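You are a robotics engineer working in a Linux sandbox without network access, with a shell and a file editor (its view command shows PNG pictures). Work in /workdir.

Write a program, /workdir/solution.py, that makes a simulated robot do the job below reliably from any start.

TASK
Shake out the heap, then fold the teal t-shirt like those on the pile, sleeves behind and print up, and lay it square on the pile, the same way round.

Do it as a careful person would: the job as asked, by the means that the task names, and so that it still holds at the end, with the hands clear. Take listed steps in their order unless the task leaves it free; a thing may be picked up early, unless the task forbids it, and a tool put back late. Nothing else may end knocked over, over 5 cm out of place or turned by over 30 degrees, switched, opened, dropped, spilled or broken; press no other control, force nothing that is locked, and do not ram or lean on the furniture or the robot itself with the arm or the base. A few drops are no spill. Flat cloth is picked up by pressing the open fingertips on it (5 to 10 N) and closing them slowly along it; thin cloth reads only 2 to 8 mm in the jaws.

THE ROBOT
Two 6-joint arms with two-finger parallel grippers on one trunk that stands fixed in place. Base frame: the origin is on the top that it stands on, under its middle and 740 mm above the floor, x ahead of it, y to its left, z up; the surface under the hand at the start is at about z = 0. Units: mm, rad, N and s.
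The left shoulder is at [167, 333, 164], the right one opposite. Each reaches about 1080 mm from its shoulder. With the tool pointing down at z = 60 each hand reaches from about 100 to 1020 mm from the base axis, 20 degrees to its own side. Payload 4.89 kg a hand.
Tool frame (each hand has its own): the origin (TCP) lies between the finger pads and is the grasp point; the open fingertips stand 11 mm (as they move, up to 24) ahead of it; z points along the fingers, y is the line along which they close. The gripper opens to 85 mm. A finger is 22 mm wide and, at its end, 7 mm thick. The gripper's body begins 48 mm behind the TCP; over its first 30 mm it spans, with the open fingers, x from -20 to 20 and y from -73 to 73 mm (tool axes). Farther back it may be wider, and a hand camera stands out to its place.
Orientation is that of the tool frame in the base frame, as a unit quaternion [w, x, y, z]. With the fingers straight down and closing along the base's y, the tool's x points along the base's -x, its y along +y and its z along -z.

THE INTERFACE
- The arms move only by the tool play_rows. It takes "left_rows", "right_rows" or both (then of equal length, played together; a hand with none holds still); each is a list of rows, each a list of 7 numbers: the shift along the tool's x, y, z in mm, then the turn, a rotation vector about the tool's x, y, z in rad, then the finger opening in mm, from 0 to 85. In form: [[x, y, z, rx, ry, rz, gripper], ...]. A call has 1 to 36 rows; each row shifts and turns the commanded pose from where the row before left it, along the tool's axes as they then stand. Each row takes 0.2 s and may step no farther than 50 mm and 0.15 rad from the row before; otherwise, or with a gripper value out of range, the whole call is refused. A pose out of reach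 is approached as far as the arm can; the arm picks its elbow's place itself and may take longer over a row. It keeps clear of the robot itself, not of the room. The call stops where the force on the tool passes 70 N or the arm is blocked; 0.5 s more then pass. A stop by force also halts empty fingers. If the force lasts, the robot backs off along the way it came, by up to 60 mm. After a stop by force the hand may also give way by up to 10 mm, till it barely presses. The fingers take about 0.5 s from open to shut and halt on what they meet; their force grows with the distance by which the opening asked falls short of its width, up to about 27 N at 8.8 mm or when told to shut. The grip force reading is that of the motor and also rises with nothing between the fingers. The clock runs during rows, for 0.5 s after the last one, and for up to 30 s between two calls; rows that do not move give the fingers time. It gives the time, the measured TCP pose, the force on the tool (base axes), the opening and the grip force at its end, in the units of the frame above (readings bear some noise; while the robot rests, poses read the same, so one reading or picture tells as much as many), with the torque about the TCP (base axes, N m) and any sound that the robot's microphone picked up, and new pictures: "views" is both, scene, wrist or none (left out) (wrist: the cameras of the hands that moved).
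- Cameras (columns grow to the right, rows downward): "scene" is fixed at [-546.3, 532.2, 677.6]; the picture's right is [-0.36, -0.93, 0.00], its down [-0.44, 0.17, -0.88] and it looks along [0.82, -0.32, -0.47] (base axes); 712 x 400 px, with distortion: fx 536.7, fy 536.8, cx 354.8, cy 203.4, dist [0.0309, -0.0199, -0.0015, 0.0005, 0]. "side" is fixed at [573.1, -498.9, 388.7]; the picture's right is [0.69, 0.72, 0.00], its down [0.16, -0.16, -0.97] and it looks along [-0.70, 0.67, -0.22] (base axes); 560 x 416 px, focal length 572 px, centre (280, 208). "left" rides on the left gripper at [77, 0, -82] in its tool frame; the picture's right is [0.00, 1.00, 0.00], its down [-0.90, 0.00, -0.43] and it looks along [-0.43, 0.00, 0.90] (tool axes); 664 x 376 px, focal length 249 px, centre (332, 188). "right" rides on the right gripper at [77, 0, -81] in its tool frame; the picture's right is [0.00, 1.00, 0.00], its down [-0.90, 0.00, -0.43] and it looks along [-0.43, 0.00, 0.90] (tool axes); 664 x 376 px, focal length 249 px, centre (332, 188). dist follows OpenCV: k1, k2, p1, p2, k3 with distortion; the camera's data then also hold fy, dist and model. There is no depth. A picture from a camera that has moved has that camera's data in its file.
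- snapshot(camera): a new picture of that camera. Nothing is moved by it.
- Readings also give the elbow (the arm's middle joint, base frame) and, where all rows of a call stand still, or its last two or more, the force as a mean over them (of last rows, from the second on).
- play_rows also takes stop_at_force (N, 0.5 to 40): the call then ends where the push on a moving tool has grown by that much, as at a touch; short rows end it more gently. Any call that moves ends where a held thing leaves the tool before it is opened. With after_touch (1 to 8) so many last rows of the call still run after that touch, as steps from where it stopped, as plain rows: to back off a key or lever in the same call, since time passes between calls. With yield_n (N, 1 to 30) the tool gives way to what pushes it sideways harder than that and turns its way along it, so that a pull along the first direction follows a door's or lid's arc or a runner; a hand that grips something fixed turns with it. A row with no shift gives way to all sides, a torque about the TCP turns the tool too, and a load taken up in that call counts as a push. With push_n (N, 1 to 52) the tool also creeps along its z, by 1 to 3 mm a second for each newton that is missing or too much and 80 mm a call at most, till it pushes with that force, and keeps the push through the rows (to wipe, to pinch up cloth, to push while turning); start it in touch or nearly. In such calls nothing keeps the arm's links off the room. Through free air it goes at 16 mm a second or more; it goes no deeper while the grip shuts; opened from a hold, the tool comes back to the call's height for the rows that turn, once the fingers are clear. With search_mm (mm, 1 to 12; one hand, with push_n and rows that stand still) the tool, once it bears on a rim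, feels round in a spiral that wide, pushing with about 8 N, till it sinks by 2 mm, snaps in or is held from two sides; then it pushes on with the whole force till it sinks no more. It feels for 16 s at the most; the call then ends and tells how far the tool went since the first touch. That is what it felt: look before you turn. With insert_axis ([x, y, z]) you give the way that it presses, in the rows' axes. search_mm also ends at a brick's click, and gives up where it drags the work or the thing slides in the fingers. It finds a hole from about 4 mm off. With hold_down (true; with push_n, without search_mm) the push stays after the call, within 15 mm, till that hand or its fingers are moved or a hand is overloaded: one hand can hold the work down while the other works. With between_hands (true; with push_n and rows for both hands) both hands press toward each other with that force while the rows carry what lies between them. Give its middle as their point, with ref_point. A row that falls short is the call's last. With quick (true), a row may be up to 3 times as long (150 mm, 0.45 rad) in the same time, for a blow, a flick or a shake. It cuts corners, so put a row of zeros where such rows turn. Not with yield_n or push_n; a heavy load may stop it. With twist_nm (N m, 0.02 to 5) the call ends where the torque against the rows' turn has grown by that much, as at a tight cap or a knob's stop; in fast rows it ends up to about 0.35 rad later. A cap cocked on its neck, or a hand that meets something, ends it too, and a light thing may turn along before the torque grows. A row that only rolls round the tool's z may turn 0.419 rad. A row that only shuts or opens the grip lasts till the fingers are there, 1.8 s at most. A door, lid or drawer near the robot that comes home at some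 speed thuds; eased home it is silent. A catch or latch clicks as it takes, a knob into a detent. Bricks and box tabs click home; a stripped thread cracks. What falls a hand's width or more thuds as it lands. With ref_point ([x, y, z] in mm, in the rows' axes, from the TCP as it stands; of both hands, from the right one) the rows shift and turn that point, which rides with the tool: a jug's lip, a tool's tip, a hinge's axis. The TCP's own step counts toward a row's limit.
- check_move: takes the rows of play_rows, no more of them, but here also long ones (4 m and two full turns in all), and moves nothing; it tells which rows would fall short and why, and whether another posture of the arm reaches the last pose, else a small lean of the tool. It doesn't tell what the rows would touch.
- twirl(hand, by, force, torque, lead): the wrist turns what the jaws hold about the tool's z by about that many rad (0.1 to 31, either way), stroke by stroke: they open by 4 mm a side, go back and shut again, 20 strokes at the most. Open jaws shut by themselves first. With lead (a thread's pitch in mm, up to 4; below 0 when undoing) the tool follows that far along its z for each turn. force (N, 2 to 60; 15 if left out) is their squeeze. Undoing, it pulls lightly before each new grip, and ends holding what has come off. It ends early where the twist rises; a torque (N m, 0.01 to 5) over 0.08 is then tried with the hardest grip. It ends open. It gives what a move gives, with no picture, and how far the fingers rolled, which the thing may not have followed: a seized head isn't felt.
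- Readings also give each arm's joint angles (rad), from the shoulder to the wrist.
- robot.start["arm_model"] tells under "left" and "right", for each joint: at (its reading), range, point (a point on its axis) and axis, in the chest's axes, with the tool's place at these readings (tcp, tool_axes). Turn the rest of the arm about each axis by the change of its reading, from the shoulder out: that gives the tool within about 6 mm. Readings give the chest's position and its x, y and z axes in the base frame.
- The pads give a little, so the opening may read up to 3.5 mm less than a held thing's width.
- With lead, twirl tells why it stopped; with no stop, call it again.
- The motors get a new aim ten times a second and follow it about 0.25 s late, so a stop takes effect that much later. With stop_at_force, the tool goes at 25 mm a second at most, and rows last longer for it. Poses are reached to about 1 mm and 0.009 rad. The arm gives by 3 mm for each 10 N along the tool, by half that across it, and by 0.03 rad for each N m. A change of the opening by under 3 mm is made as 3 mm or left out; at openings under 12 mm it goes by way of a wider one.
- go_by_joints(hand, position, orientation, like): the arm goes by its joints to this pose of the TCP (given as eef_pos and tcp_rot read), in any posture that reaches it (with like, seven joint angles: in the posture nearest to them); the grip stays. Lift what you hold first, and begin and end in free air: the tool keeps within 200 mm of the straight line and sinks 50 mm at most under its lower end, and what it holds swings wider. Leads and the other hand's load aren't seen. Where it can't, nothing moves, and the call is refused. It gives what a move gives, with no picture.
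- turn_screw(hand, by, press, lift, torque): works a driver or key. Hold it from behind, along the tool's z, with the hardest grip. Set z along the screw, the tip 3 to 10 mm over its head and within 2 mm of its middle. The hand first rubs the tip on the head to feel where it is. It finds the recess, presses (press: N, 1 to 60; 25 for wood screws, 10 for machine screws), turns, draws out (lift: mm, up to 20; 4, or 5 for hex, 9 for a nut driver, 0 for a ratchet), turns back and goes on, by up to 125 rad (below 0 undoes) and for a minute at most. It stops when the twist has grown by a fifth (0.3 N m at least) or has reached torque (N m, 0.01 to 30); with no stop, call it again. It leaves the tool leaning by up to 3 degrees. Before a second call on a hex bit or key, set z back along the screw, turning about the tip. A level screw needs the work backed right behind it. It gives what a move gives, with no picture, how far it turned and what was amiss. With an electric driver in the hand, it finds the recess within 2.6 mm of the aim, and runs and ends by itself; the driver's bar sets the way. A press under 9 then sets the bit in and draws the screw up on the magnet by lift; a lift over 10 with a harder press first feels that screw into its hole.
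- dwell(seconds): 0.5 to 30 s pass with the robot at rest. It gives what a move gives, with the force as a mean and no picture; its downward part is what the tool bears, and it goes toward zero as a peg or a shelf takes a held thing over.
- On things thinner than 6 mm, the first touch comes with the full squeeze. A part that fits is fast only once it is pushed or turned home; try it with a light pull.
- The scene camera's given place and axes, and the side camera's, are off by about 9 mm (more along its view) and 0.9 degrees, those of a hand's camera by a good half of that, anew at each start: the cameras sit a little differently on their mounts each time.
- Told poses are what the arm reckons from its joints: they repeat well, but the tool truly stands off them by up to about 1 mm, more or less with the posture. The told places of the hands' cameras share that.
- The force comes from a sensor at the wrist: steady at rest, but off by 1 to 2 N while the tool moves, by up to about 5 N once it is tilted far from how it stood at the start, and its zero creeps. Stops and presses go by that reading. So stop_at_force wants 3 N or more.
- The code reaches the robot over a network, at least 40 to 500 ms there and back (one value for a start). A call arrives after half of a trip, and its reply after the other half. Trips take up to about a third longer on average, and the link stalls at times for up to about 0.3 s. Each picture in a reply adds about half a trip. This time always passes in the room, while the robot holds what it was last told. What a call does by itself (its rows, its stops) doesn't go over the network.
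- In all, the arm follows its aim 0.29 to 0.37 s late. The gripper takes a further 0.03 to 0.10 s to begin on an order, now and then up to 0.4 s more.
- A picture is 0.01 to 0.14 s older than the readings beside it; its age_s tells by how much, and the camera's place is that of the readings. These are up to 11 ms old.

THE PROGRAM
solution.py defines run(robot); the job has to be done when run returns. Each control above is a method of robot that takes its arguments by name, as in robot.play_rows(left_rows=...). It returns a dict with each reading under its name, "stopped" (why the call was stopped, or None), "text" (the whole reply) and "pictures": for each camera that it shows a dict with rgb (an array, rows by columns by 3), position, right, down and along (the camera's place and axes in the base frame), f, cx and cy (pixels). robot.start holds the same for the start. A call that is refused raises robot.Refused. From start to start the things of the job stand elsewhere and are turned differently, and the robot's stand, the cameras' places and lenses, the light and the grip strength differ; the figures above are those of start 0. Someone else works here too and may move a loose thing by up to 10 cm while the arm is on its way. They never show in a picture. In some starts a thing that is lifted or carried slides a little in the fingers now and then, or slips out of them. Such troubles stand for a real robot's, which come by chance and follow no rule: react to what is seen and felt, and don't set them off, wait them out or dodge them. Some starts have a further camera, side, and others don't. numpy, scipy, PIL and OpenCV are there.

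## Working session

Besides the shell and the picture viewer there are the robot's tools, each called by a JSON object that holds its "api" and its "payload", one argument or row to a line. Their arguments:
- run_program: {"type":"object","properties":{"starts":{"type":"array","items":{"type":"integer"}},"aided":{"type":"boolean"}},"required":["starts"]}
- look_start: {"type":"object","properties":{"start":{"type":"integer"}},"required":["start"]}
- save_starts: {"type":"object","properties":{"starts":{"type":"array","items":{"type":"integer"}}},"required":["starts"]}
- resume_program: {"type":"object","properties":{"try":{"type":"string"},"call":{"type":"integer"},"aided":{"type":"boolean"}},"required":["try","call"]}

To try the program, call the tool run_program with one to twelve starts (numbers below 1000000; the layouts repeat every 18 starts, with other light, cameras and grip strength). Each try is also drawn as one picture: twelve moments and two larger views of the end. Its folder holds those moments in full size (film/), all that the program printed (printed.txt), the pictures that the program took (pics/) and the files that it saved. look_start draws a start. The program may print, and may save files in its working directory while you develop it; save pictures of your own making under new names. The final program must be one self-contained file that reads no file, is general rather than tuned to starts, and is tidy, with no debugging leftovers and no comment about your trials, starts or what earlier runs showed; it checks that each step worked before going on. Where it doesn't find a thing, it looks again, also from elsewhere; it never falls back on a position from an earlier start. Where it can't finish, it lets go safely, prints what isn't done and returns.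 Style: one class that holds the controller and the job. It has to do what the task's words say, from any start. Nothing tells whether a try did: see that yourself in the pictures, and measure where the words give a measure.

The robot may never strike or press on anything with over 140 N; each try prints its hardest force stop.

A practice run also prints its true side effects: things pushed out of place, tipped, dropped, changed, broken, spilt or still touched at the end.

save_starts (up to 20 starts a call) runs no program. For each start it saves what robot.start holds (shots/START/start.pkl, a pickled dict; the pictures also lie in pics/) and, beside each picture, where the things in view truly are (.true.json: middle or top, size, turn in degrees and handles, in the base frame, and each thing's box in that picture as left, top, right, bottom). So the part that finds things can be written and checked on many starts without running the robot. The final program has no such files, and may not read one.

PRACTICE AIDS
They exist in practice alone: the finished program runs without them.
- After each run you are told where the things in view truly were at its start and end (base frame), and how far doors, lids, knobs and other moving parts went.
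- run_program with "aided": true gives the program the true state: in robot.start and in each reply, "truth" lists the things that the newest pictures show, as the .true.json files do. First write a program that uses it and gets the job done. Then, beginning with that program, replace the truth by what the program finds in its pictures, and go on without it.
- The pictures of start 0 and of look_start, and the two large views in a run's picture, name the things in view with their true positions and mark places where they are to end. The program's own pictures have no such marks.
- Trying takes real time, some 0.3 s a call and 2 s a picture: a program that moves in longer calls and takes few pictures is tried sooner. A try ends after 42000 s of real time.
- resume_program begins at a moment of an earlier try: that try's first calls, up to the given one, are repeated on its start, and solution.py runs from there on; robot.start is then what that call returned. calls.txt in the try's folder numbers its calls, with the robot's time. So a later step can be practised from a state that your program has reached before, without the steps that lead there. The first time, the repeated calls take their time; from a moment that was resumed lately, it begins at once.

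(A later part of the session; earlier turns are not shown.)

{"api": "run_program", "payload": {
  "starts": [36,37,39,40,42,44,45,46,49,52,53,61],
  "aided": true
}}

```text
start 36: the program ran to its end; ended at 407 s after 182 calls; force stops 0; side effects: none; picture: runs/022_start36/film.png
truly, at the start (base frame, mm): teal t-shirt middle [126.0, 90.0, 35.0], its own corners (two of the hem, then the upper outer ends) [[207.0, 85.0, 2.0], [131.0, 67.0, 1.0], [109.0, 188.0, 1.0], [187.0, 17.0, 3.0]], the middle of its top edge [35.0, 143.0, 2.0], 17% lying open; boxed spool middle [440.0, 900.0, 315.0], turned 0.0 degrees; boxed spool middle [610.0, 903.0, 315.0], turned 0.0 degrees; boxed spool middle [355.0, 907.0, 315.0], turned 0.0 degrees; boxed spool middle [270.0, 904.0, 315.0], turned 0.0 degrees; washing tub middle [311.0, 527.0, 30.0], turned 12.0 degrees; folded teal t-shirt middle [381.0, -218.0, 52.0], turned -70.0 degrees; folded teal t-shirt middle [392.0, -216.0, 31.0], turned -69.0 degrees; folded teal t-shirt middle [384.0, -211.0, 10.0], turned -72.0 degrees; boxed spool middle [185.0, 904.0, 315.0], turned 0.0 degrees
truly, at the end (base frame, mm): teal t-shirt middle [476.0, 111.0, 5.0], its own corners (two of the hem, then the upper outer ends) [[238.0, 283.0, 3.0], [261.0, -61.0, 3.0], [579.0, -146.0, 19.0], [583.0, 385.0, 11.0]], the middle of its top edge [483.0, 115.0, 6.0], 71% lying open; folded teal t-shirt middle [381.0, -218.0, 52.0], turned -70.0 degrees; folded teal t-shirt middle [392.0, -216.0, 31.0], turned -69.0 degrees; washing tub middle [311.0, 527.0, 30.0], turned 12.0 degrees; folded teal t-shirt middle [384.0, -211.0, 10.0], turned -72.0 degrees
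T: the shirt could not be s|pile (the shirt could not be spread out) shake open diag cuffs cuffs unfold cuffs diag cuffs unfold cuffs diag cuffs !

start 37: the program ran to its end; ended at 287 s after 132 calls; force stops 0; side effects: none; picture: runs/022_start37/film.png
truly, at the start (base frame, mm): teal t-shirt middle [194.0, 160.0, 35.0], its own corners (two of the hem, then the upper outer ends) [[113.0, 165.0, 2.0], [189.0, 183.0, 1.0], [211.0, 62.0, 1.0], [133.0, 233.0, 3.0]], the middle of its top edge [285.0, 107.0, 2.0], 17% lying open; washing tub middle [329.0, 591.0, 30.0], turned -1.0 degrees; folded teal t-shirt middle [270.0, -270.0, 52.0], turned -92.0 degrees; folded teal t-shirt middle [279.0, -273.0, 31.0], turned -91.0 degrees
truly, at the end (base frame, mm): teal t-shirt middle [246.0, -279.0, 75.0], its own corners (two of the hem, then the upper outer ends) [[335.0, -230.0, 76.0], [348.0, -348.0, 69.0], [285.0, -263.0, 76.0], [267.0, -332.0, 75.0]], the middle of its top edge [373.0, -271.0, 64.0], 28% lying open; folded teal t-shirt middle [270.0, -270.0, 52.0], turned -92.0 degrees; folded teal t-shirt middle [279.0, -273.0, 31.0], turned -91.0 degrees; washing tub middle [329.0, 591.0, 30.0], turned -1.0 degrees; folded teal t-shirt middle [273.0, -269.0, 10.0], turned -94.0 degrees
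None shake open cuffs cuffs unfold fold fold half pile

start 39: the program ran to its end; ended at 402 s after 201 calls; force stops 0; side effects: none; picture: runs/022_start39/film.png
truly, at the start (base frame, mm): teal t-shirt middle [144.0, 160.0, 35.0], its own corners (two of the hem, then the upper outer ends) [[63.0, 165.0, 2.0], [139.0, 183.0, 1.0], [161.0, 62.0, 1.0], [83.0, 233.0, 3.0]], the middle of its top edge [235.0, 107.0, 2.0], 17% lying open; boxed spool middle [440.0, 950.0, 315.0], turned 0.0 degrees; boxed spool middle [355.0, 957.0, 315.0], turned 0.0 degrees; boxed spool middle [270.0, 954.0, 315.0], turned 0.0 degrees; washing tub middle [334.0, 581.0, 30.0], turned 0.0 degrees; boxed spool middle [610.0, 953.0, 315.0], turned 0.0 degrees; boxed spool middle [185.0, 954.0, 315.0], turned 0.0 degrees; folded teal t-shirt middle [323.0, -231.0, 52.0], turned -117.0 degrees; boxed spool middle [100.0, 946.0, 315.0], turned 0.0 degrees; folded teal t-shirt middle [330.0, -234.0, 31.0], turned -116.0 degrees
truly, at the end (base frame, mm): teal t-shirt middle [560.0, 95.0, 5.0], its own corners (two of the hem, then the upper outer ends) [[673.0, 396.0, 6.0], [485.0, 139.0, 3.0], [670.0, -191.0, 8.0], [347.0, 231.0, 5.0]], the middle of its top edge [436.0, -42.0, 2.0], 67% lying open; folded teal t-shirt middle [322.0, -232.0, 52.0], turned -118.0 degrees; folded teal t-shirt middle [330.0, -234.0, 31.0], turned -116.0 degrees; washing tub middle [334.0, 581.0, 30.0], turned 0.0 degrees; folded teal t-shirt middle [327.0, -226.0, 10.0], turned -119.0 degrees
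T: something lies under the|T: the shirt could not be s|pile (the shirt could not be spread out) shake open open cuffs cuffs unfold ! cuffs unfold diag open cuffs unfold diag !

start 40: the program ran to its end; ended at 394 s after 196 calls; force stops 0; side effects: none; picture: runs/022_start40/film.png
truly, at the start (base frame, mm): teal t-shirt middle [176.0, 40.0, 35.0], its own corners (two of the hem, then the upper outer ends) [[257.0, 35.0, 2.0], [181.0, 17.0, 1.0], [159.0, 138.0, 1.0], [237.0, -33.0, 3.0]], the middle of its top edge [85.0, 93.0, 2.0], 17% lying open; washing tub middle [364.0, 486.0, 30.0], turned -1.0 degrees
truly, at the end (base frame, mm): teal t-shirt middle [568.0, 15.0, 5.0], its own corners (two of the hem, then the upper outer ends) [[340.0, 178.0, 2.0], [360.0, -162.0, 2.0], [647.0, -229.0, 3.0], [684.0, 292.0, 12.0]], the middle of its top edge [575.0, 34.0, 6.0], 71% lying open; folded teal t-shirt middle [344.0, -334.0, 52.0], turned -94.0 degrees; folded teal t-shirt middle [353.0, -338.0, 31.0], turned -93.0 degrees; washing tub middle [364.0, 486.0, 30.0], turned -1.0 degrees; folded teal t-shirt middle [347.0, -335.0, 10.0], turned -96.0 degrees
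T: stopped in row 4 (right |T: stopped in row 4 (right |T: the fingers hold no clot|T: the shirt could not be s|pile (the shirt could not be spread out) shake open diag cuffs ! ! cuffs unfold cuffs unfold cuffs unfold diag ! open !

start 42: the program ran to its end; ended at 395 s after 203 calls; force stops 0; side effects: none; picture: runs/022_start42/film.png
truly, at the start (base frame, mm): teal t-shirt middle [176.0, 40.0, 35.0], its own corners (two of the hem, then the upper outer ends) [[257.0, 35.0, 2.0], [181.0, 17.0, 1.0], [159.0, 138.0, 1.0], [237.0, -33.0, 3.0]], the middle of its top edge [85.0, 93.0, 2.0], 17% lying open; washing tub middle [416.0, 493.0, 30.0], turned 9.0 degrees; folded teal t-shirt middle [315.0, -322.0, 52.0], turned -94.0 degrees; folded teal t-shirt middle [324.0, -327.0, 31.0], turned -93.0 degrees; folded teal t-shirt middle [318.0, -323.0, 10.0], turned -96.0 degrees
truly, at the end (base frame, mm): teal t-shirt middle [518.0, 36.0, 3.0], its own corners (two of the hem, then the upper outer ends) [[267.0, 201.0, 2.0], [275.0, -144.0, 11.0], [636.0, -223.0, 10.0], [638.0, 302.0, 3.0]], the middle of its top edge [736.0, 38.0, 2.0], 93% lying open; folded teal t-shirt middle [315.0, -322.0, 52.0], turned -94.0 degrees; folded teal t-shirt middle [324.0, -327.0, 31.0], turned -93.0 degrees; washing tub middle [416.0, 493.0, 30.0], turned 9.0 degrees; folded teal t-shirt middle [318.0, -323.0, 10.0], turned -96.0 degrees; boxed spool middle [490.0, 850.0, 315.0], turned 0.0 degrees; boxed spool middle [405.0, 858.0, 315.0], turned 0.0 degrees; boxed spool middle [320.0, 854.0, 315.0], turned 0.0 degrees
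T: the shirt could not be s|pile (the shirt could not be spread out) shake open cuffs open diag cuffs unfold diag cuffs unfold cuffs unfold diag cuffs unfold !

start 44: the program ran to its end; ended at 385 s after 196 calls; force stops 0; side effects: none; picture: runs/022_start44/film.png
truly, at the start (base frame, mm): teal t-shirt middle [194.0, 60.0, 35.0], its own corners (two of the hem, then the upper outer ends) [[113.0, 65.0, 2.0], [189.0, 83.0, 1.0], [211.0, -38.0, 1.0], [133.0, 133.0, 3.0]], the middle of its top edge [285.0, 7.0, 2.0], 17% lying open; washing tub middle [391.0, 487.0, 30.0], turned 1.0 degrees; folded teal t-shirt middle [331.0, -372.0, 52.0], turned -82.0 degrees
truly, at the end (base frame, mm): teal t-shirt middle [313.0, -379.0, 74.0], its own corners (two of the hem, then the upper outer ends) [[402.0, -312.0, 69.0], [418.0, -433.0, 72.0], [352.0, -321.0, 71.0], [366.0, -410.0, 75.0]], the middle of its top edge [448.0, -376.0, 64.0], 29% lying open; folded teal t-shirt middle [331.0, -372.0, 52.0], turned -82.0 degrees; folded teal t-shirt middle [344.0, -367.0, 31.0], turned -81.0 degrees; washing tub middle [391.0, 487.0, 30.0], turned 1.0 degrees; folded teal t-shirt middle [337.0, -363.0, 10.0], turned -84.0 degrees; boxed spool middle [490.0, 850.0, 315.0], turned 0.0 degrees; boxed spool middle [405.0, 857.0, 315.0], turned 0.0 degrees; boxed spool middle [320.0, 853.0, 315.0], turned 0.0 degrees
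None shake open diag diag open open cuffs cuffs cuffs unfold fold fold half pile

start 45: the program ran to its end; ended at 259 s after 159 calls; force stops 0; side effects: none; picture: runs/022_start45/film.png
truly, at the start (base frame, mm): teal t-shirt middle [176.0, 40.0, 35.0], its own corners (two of the hem, then the upper outer ends) [[257.0, 35.0, 2.0], [181.0, 17.0, 1.0], [159.0, 138.0, 1.0], [237.0, -33.0, 3.0]], the middle of its top edge [85.0, 93.0, 2.0], 17% lying open; washing tub middle [397.0, 485.0, 30.0], turned -2.0 degrees; boxed spool middle [490.0, 850.0, 315.0], turned 0.0 degrees; boxed spool middle [405.0, 857.0, 315.0], turned 0.0 degrees; boxed spool middle [660.0, 852.0, 315.0], turned 0.0 degrees
truly, at the end (base frame, mm): teal t-shirt middle [271.0, -362.0, 73.0], its own corners (two of the hem, then the upper outer ends) [[377.0, -278.0, 72.0], [402.0, -384.0, 67.0], [288.0, -302.0, 71.0], [322.0, -390.0, 75.0]], the middle of its top edge [380.0, -334.0, 67.0], 27% lying open; folded teal t-shirt middle [306.0, -354.0, 52.0], turned -78.0 degrees; folded teal t-shirt middle [319.0, -348.0, 31.0], turned -77.0 degrees; washing tub middle [397.0, 485.0, 30.0], turned -2.0 degrees; folded teal t-shirt middle [312.0, -344.0, 10.0], turned -80.0 degrees; boxed spool middle [490.0, 850.0, 315.0], turned 0.0 degrees; boxed spool middle [405.0, 857.0, 315.0], turned 0.0 degrees
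T: the fingers hold no clot|None shake open diag cuffs ! unfold cuffs unfold fold fold half pile

start 46: the program ran to its end; ended at 367 s after 231 calls; force stops 0; side effects: club tee is still touched; picture: runs/022_start46/film.png
truly, at the start (base frame, mm): teal t-shirt middle [176.0, -10.0, 35.0], its own corners (two of the hem, then the upper outer ends) [[257.0, -15.0, 2.0], [181.0, -33.0, 1.0], [159.0, 88.0, 1.0], [237.0, -83.0, 3.0]], the middle of its top edge [85.0, 43.0, 2.0], 17% lying open; folded teal t-shirt middle [298.0, -344.0, 52.0], turned -114.0 degrees; folded teal t-shirt middle [305.0, -349.0, 31.0], turned -113.0 degrees; folded teal t-shirt middle [302.0, -339.0, 10.0], turned -115.0 degrees; washing tub middle [417.0, 449.0, 30.0], turned 10.0 degrees
truly, at the end (base frame, mm): teal t-shirt middle [275.0, -350.0, 73.0], its own corners (two of the hem, then the upper outer ends) [[399.0, -348.0, 68.0], [347.0, -454.0, 67.0], [326.0, -324.0, 71.0], [294.0, -406.0, 79.0]], the middle of its top edge [390.0, -393.0, 65.0], 28% lying open; folded teal t-shirt middle [298.0, -344.0, 52.0], turned -114.0 degrees; washing tub middle [417.0, 449.0, 30.0], turned 10.0 degrees; folded teal t-shirt middle [305.0, -349.0, 31.0], turned -113.0 degrees; folded teal t-shirt middle [302.0, -339.0, 10.0], turned -115.0 degrees; boxed spool middle [235.0, 804.0, 315.0], turned 0.0 degrees
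None shake open diag open cuffs unfold cuffs unfold cuffs unfold cuffs unfold fold fold half pile

start 49: the program ran to its end; ended at 411 s after 228 calls; force stops 0; side effects: none; picture: runs/022_start49/film.png
truly, at the start (base frame, mm): teal t-shirt middle [194.0, 60.0, 35.0], its own corners (two of the hem, then the upper outer ends) [[113.0, 65.0, 2.0], [189.0, 83.0, 1.0], [211.0, -38.0, 1.0], [133.0, 133.0, 3.0]], the middle of its top edge [285.0, 7.0, 2.0], 17% lying open; washing tub middle [381.0, 520.0, 30.0], turned -4.0 degrees; boxed spool middle [490.0, 850.0, 315.0], turned 0.0 degrees; boxed spool middle [405.0, 857.0, 315.0], turned 0.0 degrees; boxed spool middle [320.0, 853.0, 315.0], turned 0.0 degrees
truly, at the end (base frame, mm): teal t-shirt middle [282.0, -374.0, 73.0], its own corners (two of the hem, then the upper outer ends) [[398.0, -324.0, 68.0], [400.0, -426.0, 69.0], [309.0, -322.0, 71.0], [328.0, -405.0, 72.0]], the middle of its top edge [398.0, -362.0, 67.0], 28% lying open; folded teal t-shirt middle [309.0, -374.0, 52.0], turned -88.0 degrees; folded teal t-shirt middle [322.0, -373.0, 31.0], turned -87.0 degrees; washing tub middle [381.0, 520.0, 30.0], turned -4.0 degrees; folded teal t-shirt middle [313.0, -370.0, 10.0], turned -90.0 degrees; boxed spool middle [490.0, 850.0, 315.0], turned 0.0 degrees; boxed spool middle [405.0, 857.0, 315.0], turned 0.0 degrees; boxed spool middle [320.0, 853.0, 315.0], turned 0.0 degrees
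None shake open open cuffs unfold cuffs unfold cuffs unfold diag cuffs unfold cuffs unfold fold fold half pile

start 52: the program ran to its end; ended at 385 s after 224 calls; force stops 1, the hardest at 111 N; side effects: none; picture: runs/022_start52/film.png
truly, at the start (base frame, mm): teal t-shirt middle [194.0, 60.0, 35.0], its own corners (two of the hem, then the upper outer ends) [[113.0, 65.0, 2.0], [189.0, 83.0, 1.0], [211.0, -38.0, 1.0], [133.0, 133.0, 3.0]], the middle of its top edge [285.0, 7.0, 2.0], 17% lying open; washing tub middle [362.0, 497.0, 30.0], turned 14.0 degrees
truly, at the end (base frame, mm): teal t-shirt middle [417.0, 55.0, 5.0], its own corners (two of the hem, then the upper outer ends) [[701.0, 149.0, 2.0], [578.0, -183.0, 4.0], [215.0, -159.0, 21.0], [397.0, 349.0, 12.0]], the middle of its top edge [393.0, 62.0, 6.0], 77% lying open; folded teal t-shirt middle [314.0, -284.0, 52.0], turned -79.0 degrees; folded teal t-shirt middle [326.0, -279.0, 31.0], turned -80.0 degrees; washing tub middle [362.0, 497.0, 30.0], turned 14.0 degrees; folded teal t-shirt middle [319.0, -274.0, 10.0], turned -82.0 degrees; boxed spool middle [490.0, 850.0, 315.0], turned 0.0 degrees; boxed spool middle [405.0, 857.0, 315.0], turned 0.0 degrees; boxed spool middle [320.0, 853.0, 315.0], turned 0.0 degrees
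T: the fingers hold no clot|T: stopped in row 19 (right|T: the shirt could not be s|pile (the shirt could not be spread out) shake open open open cuffs diag cuffs unfold diag cuffs ! unfold ! unfold cuffs unfold cuffs !

start 53: the program ran to its end; ended at 396 s after 220 calls; force stops 0; side effects: none; picture: runs/022_start53/film.png
truly, at the start (base frame, mm): teal t-shirt middle [194.0, 160.0, 35.0], its own corners (two of the hem, then the upper outer ends) [[113.0, 165.0, 2.0], [189.0, 183.0, 1.0], [211.0, 62.0, 1.0], [133.0, 233.0, 3.0]], the middle of its top edge [285.0, 107.0, 2.0], 17% lying open; washing tub middle [401.0, 588.0, 30.0], turned -17.0 degrees; folded teal t-shirt middle [265.0, -257.0, 52.0], turned -80.0 degrees; boxed spool middle [490.0, 950.0, 315.0], turned 0.0 degrees
truly, at the end (base frame, mm): teal t-shirt middle [400.0, 105.0, 3.0], its own corners (two of the hem, then the upper outer ends) [[695.0, 208.0, 2.0], [590.0, -124.0, 8.0], [204.0, -118.0, 6.0], [358.0, 391.0, 4.0]], the middle of its top edge [206.0, 157.0, 2.0], 95% lying open; folded teal t-shirt middle [262.0, -272.0, 52.0], turned -84.0 degrees; folded teal t-shirt middle [277.0, -252.0, 31.0], turned -79.0 degrees; washing tub middle [401.0, 588.0, 30.0], turned -17.0 degrees; folded teal t-shirt middle [271.0, -247.0, 10.0], turned -82.0 degrees
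T: the fingers hold no clot|T: the shirt could not be s|pile (the shirt could not be spread out) shake open cuffs diag cuffs unfold cuffs ! unfold diag cuffs unfold diag cuffs unfold cuffs unfold !

start 61: the program ran to its end; ended at 390 s after 201 calls; force stops 0; side effects: club pile was pushed out of place; picture: runs/022_start61/film.png
truly, at the start (base frame, mm): teal t-shirt middle [176.0, 140.0, 35.0], its own corners (two of the hem, then the upper outer ends) [[257.0, 135.0, 2.0], [181.0, 117.0, 1.0], [160.0, 238.0, 1.0], [237.0, 67.0, 3.0]], the middle of its top edge [85.0, 193.0, 2.0], 17% lying open; washing tub middle [411.0, 600.0, 30.0], turned -5.0 degrees; boxed spool middle [490.0, 950.0, 315.0], turned 0.0 degrees; boxed spool middle [405.0, 957.0, 315.0], turned 0.0 degrees; boxed spool middle [660.0, 952.0, 315.0], turned 0.0 degrees; boxed spool middle [320.0, 953.0, 315.0], turned 0.0 degrees; folded teal t-shirt middle [259.0, -248.0, 52.0], turned -73.0 degrees; boxed spool middle [235.0, 954.0, 315.0], turned 0.0 degrees; folded teal t-shirt middle [271.0, -243.0, 31.0], turned -72.0 degrees; folded teal t-shirt middle [264.0, -238.0, 10.0], turned -75.0 degrees
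truly, at the end (base frame, mm): teal t-shirt middle [319.0, 112.0, 13.0], its own corners (two of the hem, then the upper outer ends) [[569.0, 119.0, 2.0], [354.0, -118.0, 2.0], [195.0, -87.0, 36.0], [407.0, 357.0, 9.0]], the middle of its top edge [253.0, 140.0, 35.0], 53% lying open; folded teal t-shirt middle [271.0, -302.0, 31.0], turned -81.0 degrees; washing tub middle [411.0, 600.0, 30.0], turned -5.0 degrees; folded teal t-shirt middle [265.0, -286.0, 10.0], turned -82.0 degrees
T: stopped in row 9 (left h|T: the shirt could not be s|pile (the shirt could not be spread out) shake open diag cuffs diag cuffs unfold cuffs unfold open cuffs unfold cuffs ! !
```

```bash
cd /workdir; cat dev/looks.py | head -50; for s in 36 40 42 46 49 53; do echo == $s; grep -E "^(>>|LOOK|misfit|flap|hem|shirt|TROUBLE|pile)" runs/022_start$s/log.txt | cut -c1-170 | awk '{printf "%s%s", ($1==">>"?"\n":" | "), $0} END{print ""}' | cut -c1-420 | grep -E "^>> unfold" ; done
```

```text
"""usage: looks.py out cols res rundir[:k,k] ...   montage of merged plan views of the dumped looks"""
import sys, glob, pickle, numpy as np, cv2, os
sys.path.insert(0,'/workdir/dev')
import viz
def merged(pics,res,xr=(100,790),yr=(-330,520),z=2):
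    xs=np.arange(xr[1],xr[0],-res); ys=np.arange(yr[1],yr[0],-res)
    X,Y=np.meshgrid(xs,ys,indexing='ij'); P=np.stack([X,Y,np.full_like(X,z)],-1)
    best=np.full(X.shape,1e9); out=np.zeros(X.shape+(3,),np.float32)
    for c in pics:
        d=P-c['position']; dep=np.maximum(d@c['along'],1); u=d@c['right']/dep; v=d@c['down']/dep
        col=c['cx']+c['f']*u-.5; row=c['cy']+c['f']*v-.5
        H,W=c['rgb'].shape[:2]
        valid=(col>0)&(col<W-1)&(row>0)&(row<H-1)&((v<0.13)|((np.abs(u)<0.27)&(v<0.62))|(v<0.13+0.62*(np.abs(u)-0.62)))
        im=cv2.remap(c['rgb'].astype('f4'),col.astype('f4'),row.astype('f4'),cv2.INTER_CUBIC)
        s=im[valid&(X>150)&(X<720)][::5]; g=s[np.ptp(s,axis=1)<0.3*s.max(1)]; im=im/np.median(g if len(g)>100 else s,axis=0)*170
        cost=np.where(valid,np.linalg.norm(d,axis=-1),1e8); m=cost<best; out[m]=im[m]; best=np.minimum(best,cost)
    out[best>=1e8]*=0.3
    return (255*(out.clip(0,255)/255)**0.7).astype(np.uint8),(lambda p:(int((yr[1]-p[1])/res),int((xr[1]-p[0])/res)))
def tile(f,res,**k):
    d=pickle.load(open(f,'rb')); im,px=merged(d['pics'],res,**k); im=im.copy()
    for t in d.get('truth') or []:
        if t['name']=='teal t-shirt':
            for i,c in enumerate(t['own_corners']): cv2.circle(im,px(c),3,(255,0,0) if i<2 else (0,0,255),1)
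            cv2.circle(im,px(t['neck']),3,(255,0,255),1)
    for p in d.get('marks',[]): cv2.drawMarker(im,px(p),(255,255,0),cv2.MARKER_CROSS,7)
    for l in d.get('lines',[]): cv2.polylines(im,[np.array([px(p) for p in l])],True,(255,255,0),1)
    cv2.putText(im,f.split('/')[-2][4:].replace('start','s')+':'+f[-6:-4]+' #%d'%d['call']+' '+d.get('label',''),(2,12),0,0.42,(0,0,0),1)
    return im
def montage(ims,cols,out):
    H=max(i.shape[0] for i in ims);W=max(i.shape[1] for i in ims); rows=-(-len(ims)//cols); M=np.zeros((rows*(H+2),cols*(W+2),3),np.uint8)
    for k,i in enumerate(ims): M[k//cols*(H+2):k//cols*(H+2)+i.shape[0],k%cols*(W+2):k%cols*(W+2)+i.shape[1]]=i
    viz.save(out,M)
if __name__=='__main__':
    out,cols,res=sys.argv[1],int(sys.argv[2]),float(sys.argv[3]); ims=[]
    kw={}
    if os.environ.get('XR'): kw['xr']=eval(os.environ['XR'])
    if os.environ.get('YR'): kw['yr']=eval(os.environ['YR'])
    for a in sys.argv[4:]:
        r,_,ks=a.partition(':'); fs=sorted(glob.glob(r+'/look*.pkl'))
        if ks: fs=[fs[int(k)-1] if int(k)>0 else fs[int(k)] for k in ks.split(',') if abs(int(k))<=len(fs)]
        ims+=[tile(f,res,**kw) for f in fs]
        if os.environ.get('PAD'): ims+=[np.zeros((2,2,3),np.uint8)]*(-len(fs)%cols)
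    montage(ims,cols,out)
== 36
>> unfold
>> unfold | LOOK area 165000.0 open 0.9 top 31.0 ink 2159 | hem (14, [741.0, 138.0], -177) | shirt [735.3, 139.8] -176 0.5 | misfit [] 10392.0 2636.0 0.0 | flap None up True
>> unfold | LOOK area 164496.0 open 0.9 top 36.0 ink 2176 | hem (13, [734.0, 141.0], -179) | shirt [731.5, 137.7] -179 0.4 | misfit [] 10064.0 4352.0 0.0 | flap None up True
== 40
>> unfold | TROUBLE stopped in row 4 (right hand): the held thing left the tool; the commanded pose is now the measured one | LOOK area 132116.0 open 0.7 top 26.0 ink 485 | hem (14, [761.0, 76.0], -175) | shirt [758.3, 62.2] -176 0.4 | misfit [] 45016.0 27576.0 644.0 | flap ([0.14, 0.15], [[139.0, 90.0], [122.0, -90.0], [257.0, 90.0], [207.0, -90.0]]) up True
>> unfold | TROUBLE stopped in row 4 (right hand): the held thing left the tool; the commanded pose is now the measured one | LOOK area 126020.0 open 0.7 top 38.0 ink 324 | hem (17, [806.0, 43.0], 175) | shirt [799.3, 32.0] 175 0.4 | misfit [] 54532.0 31752.0 1296.0 | flap ([0.15, 0.06], [[149.0, 90.0], [151.0, -90.0], [266.0, 90.0], [258.0, -90.0]]) up True
>> unfold | LOOK area 171636.0 open 0.9 top 21.0 ink 2298 | hem (16, [754.0, 68.0], -176) | shirt [751.1, 56.9] -177 0.5 | misfit [] 5576.0 816.0 0.0 | flap None up True
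>> unfold | LOOK area 169796.0 open 0.9 top 22.0 ink 0 | hem (15, [164.0, 125.0], -18) | shirt [167.4, 116.5] -18 0.5 | misfit [] 4076.0 1996.0 0.0 | flap None up False
>> unfold | LOOK area 174328.0 open 1.0 top 20.0 ink 2348 | hem (14, [755.0, 57.0], -178) | shirt [750.9, 40.2] -180 0.6 | misfit [] 2760.0 344.0 0.0 | flap None up True
== 42
>> unfold | LOOK area 137228.0 open 0.8 top 33.0 ink 1087 | hem (8, [853.0, -22.0], 158) | shirt [849.5, -26.6] 157 0.4 | misfit [] 40456.0 19104.0 2160.0 | flap ([0.12, 0.07], [[88.0, 90.0], [114.0, -90.0], [148.0, 90.0], [223.0, -90.0]]) up True
>> unfold | LOOK area 166292.0 open 0.9 top 27.0 ink 2315 | hem (15, [766.0, 55.0], -179) | shirt [759.0, 52.0] -179 0.5 | misfit [] 9480.0 3776.0 0.0 | flap None up True
>> unfold | LOOK area 119612.0 open 0.7 top 46.0 ink 0 | hem (27, [168.0, 312.0], -53) | shirt [176.2, 307.0] -52 0.2 | misfit [] 62332.0 23848.0 4800.0 | flap ([0.01, 0.06], [[107.0, 90.0], [152.0, -90.0], [208.0, 90.0], [286.0, -90.0]]) up False
>> unfold | TROUBLE the shirt could not be spread out
== 46
>> unfold | LOOK area 171772.0 open 0.9 top 20.0 ink 2363 | hem (13, [763.0, 55.0], 180) | shirt [758.0, 50.1] 180 0.5 | misfit [] 4444.0 384.0 0.0 | flap None up True
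>> unfold | LOOK area 162264.0 open 0.9 top 31.0 ink 0 | hem (11, [185.0, 168.0], -34) | shirt [181.7, 157.5] -34 0.4 | misfit [] 12616.0 6184.0 0.0 | flap None up False
>> unfold | LOOK area 175816.0 open 1.0 top 18.0 ink 2445 | hem (14, [763.0, 49.0], 180) | shirt [756.4, 36.0] 179 0.6 | misfit [] 2160.0 172.0 0.0 | flap None up True
>> unfold | LOOK area 174784.0 open 1.0 top 21.0 ink 0 | hem (11, [183.0, 149.0], -32) | shirt [180.5, 137.3] -31 0.7 | misfit [] 2012.0 212.0 0.0
== 49
>> unfold | LOOK area 158620.0 open 0.9 top 36.0 ink 2329 | hem (15, [765.0, 26.0], 179) | shirt [754.9, 42.7] -179 0.5 | misfit [] 16068.0 5548.0 0.0 | flap None up True
>> unfold | LOOK area 124288.0 open 0.7 top 55.0 ink 0 | hem (13, [98.0, 96.0], -12) | shirt [105.9, 102.4] -13 0.3 | misfit [] 58180.0 28260.0 3828.0 | flap ([0.11, 0.12], [[132.0, 90.0], [154.0, -90.0], [204.0, 90.0], [260.0, -90.0]]) up False
>> unfold | LOOK area 112240.0 open 0.6 top 25.0 ink 0 | hem (13, [49.0, 55.0], 0) | shirt [57.5, 52.7] 0 0.4 | misfit [] 75504.0 44212.0 7644.0 | flap None up False
>> unfold | LOOK area 174416.0 open 1.0 top 16.0 ink 2279 | hem (13, [755.0, 48.0], -178) | shirt [748.8, 18.1] 179 0.6 | misfit [] 2844.0 116.0 0.0 | flap None up True
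>> unfold | LOOK area 172528.0 open 1.0 top 20.0 ink 0 | hem (12, [213.0, 71.0], -2) | shirt [215.7, 64.4] -1 0.6 | misfit [] 2880.0 320.0 0.0
== 53
>> unfold | LOOK area 170116.0 open 0.9 top 25.0 ink 2311 | hem (13, [754.0, 99.0], -177) | shirt [746.7, 63.0] 179 0.6 | misfit [] 7528.0 236.0 0.0 | flap None up True
>> unfold | TROUBLE the fingers hold no cloth | LOOK area 137444.0 open 0.8 top 34.0 ink 0 | hem (10, [169.0, 188.0], -19) | shirt [164.5, 170.9] -18 0.4 | misfit [] 38568.0 24836.0 0.0 | flap ([0.2, 0.12], [[114.0, 90.0], [120.0, -90.0], [190.0, 90.0], [222.0, -90.0]]) up False
>> unfold | LOOK area 154752.0 open 0.8 top 35.0 ink 0 | hem (13, [140.0, 210.0], -21) | shirt [139.1, 197.9] -20 0.4 | misfit [] 19652.0 9664.0 0.0 | flap None up False
>> unfold | LOOK area 132520.0 open 0.7 top 37.0 ink 1425 | hem (10, [833.0, 33.0], 160) | shirt [829.3, 27.7] 160 0.4 | misfit [] 46472.0 25336.0 1708.0 | flap None up True
>> unfold | LOOK area 169784.0 open 0.9 top 22.0 ink 2340 | hem (15, [764.0, 115.0], -179) | shirt [759.4, 105.9] -179 0.5 | misfit [] 7280.0 1020.0 0.0 | flap None up True
>> unfold | TROUBLE the shirt could not be spread out
```

```bash
cd /workdir; PAD=1 XR="(60,790)" YR="(-330,500)" python3 dev/looks.py tmp/m.png 5 2.3 runs/022_start49
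```

```text
(no output)
```

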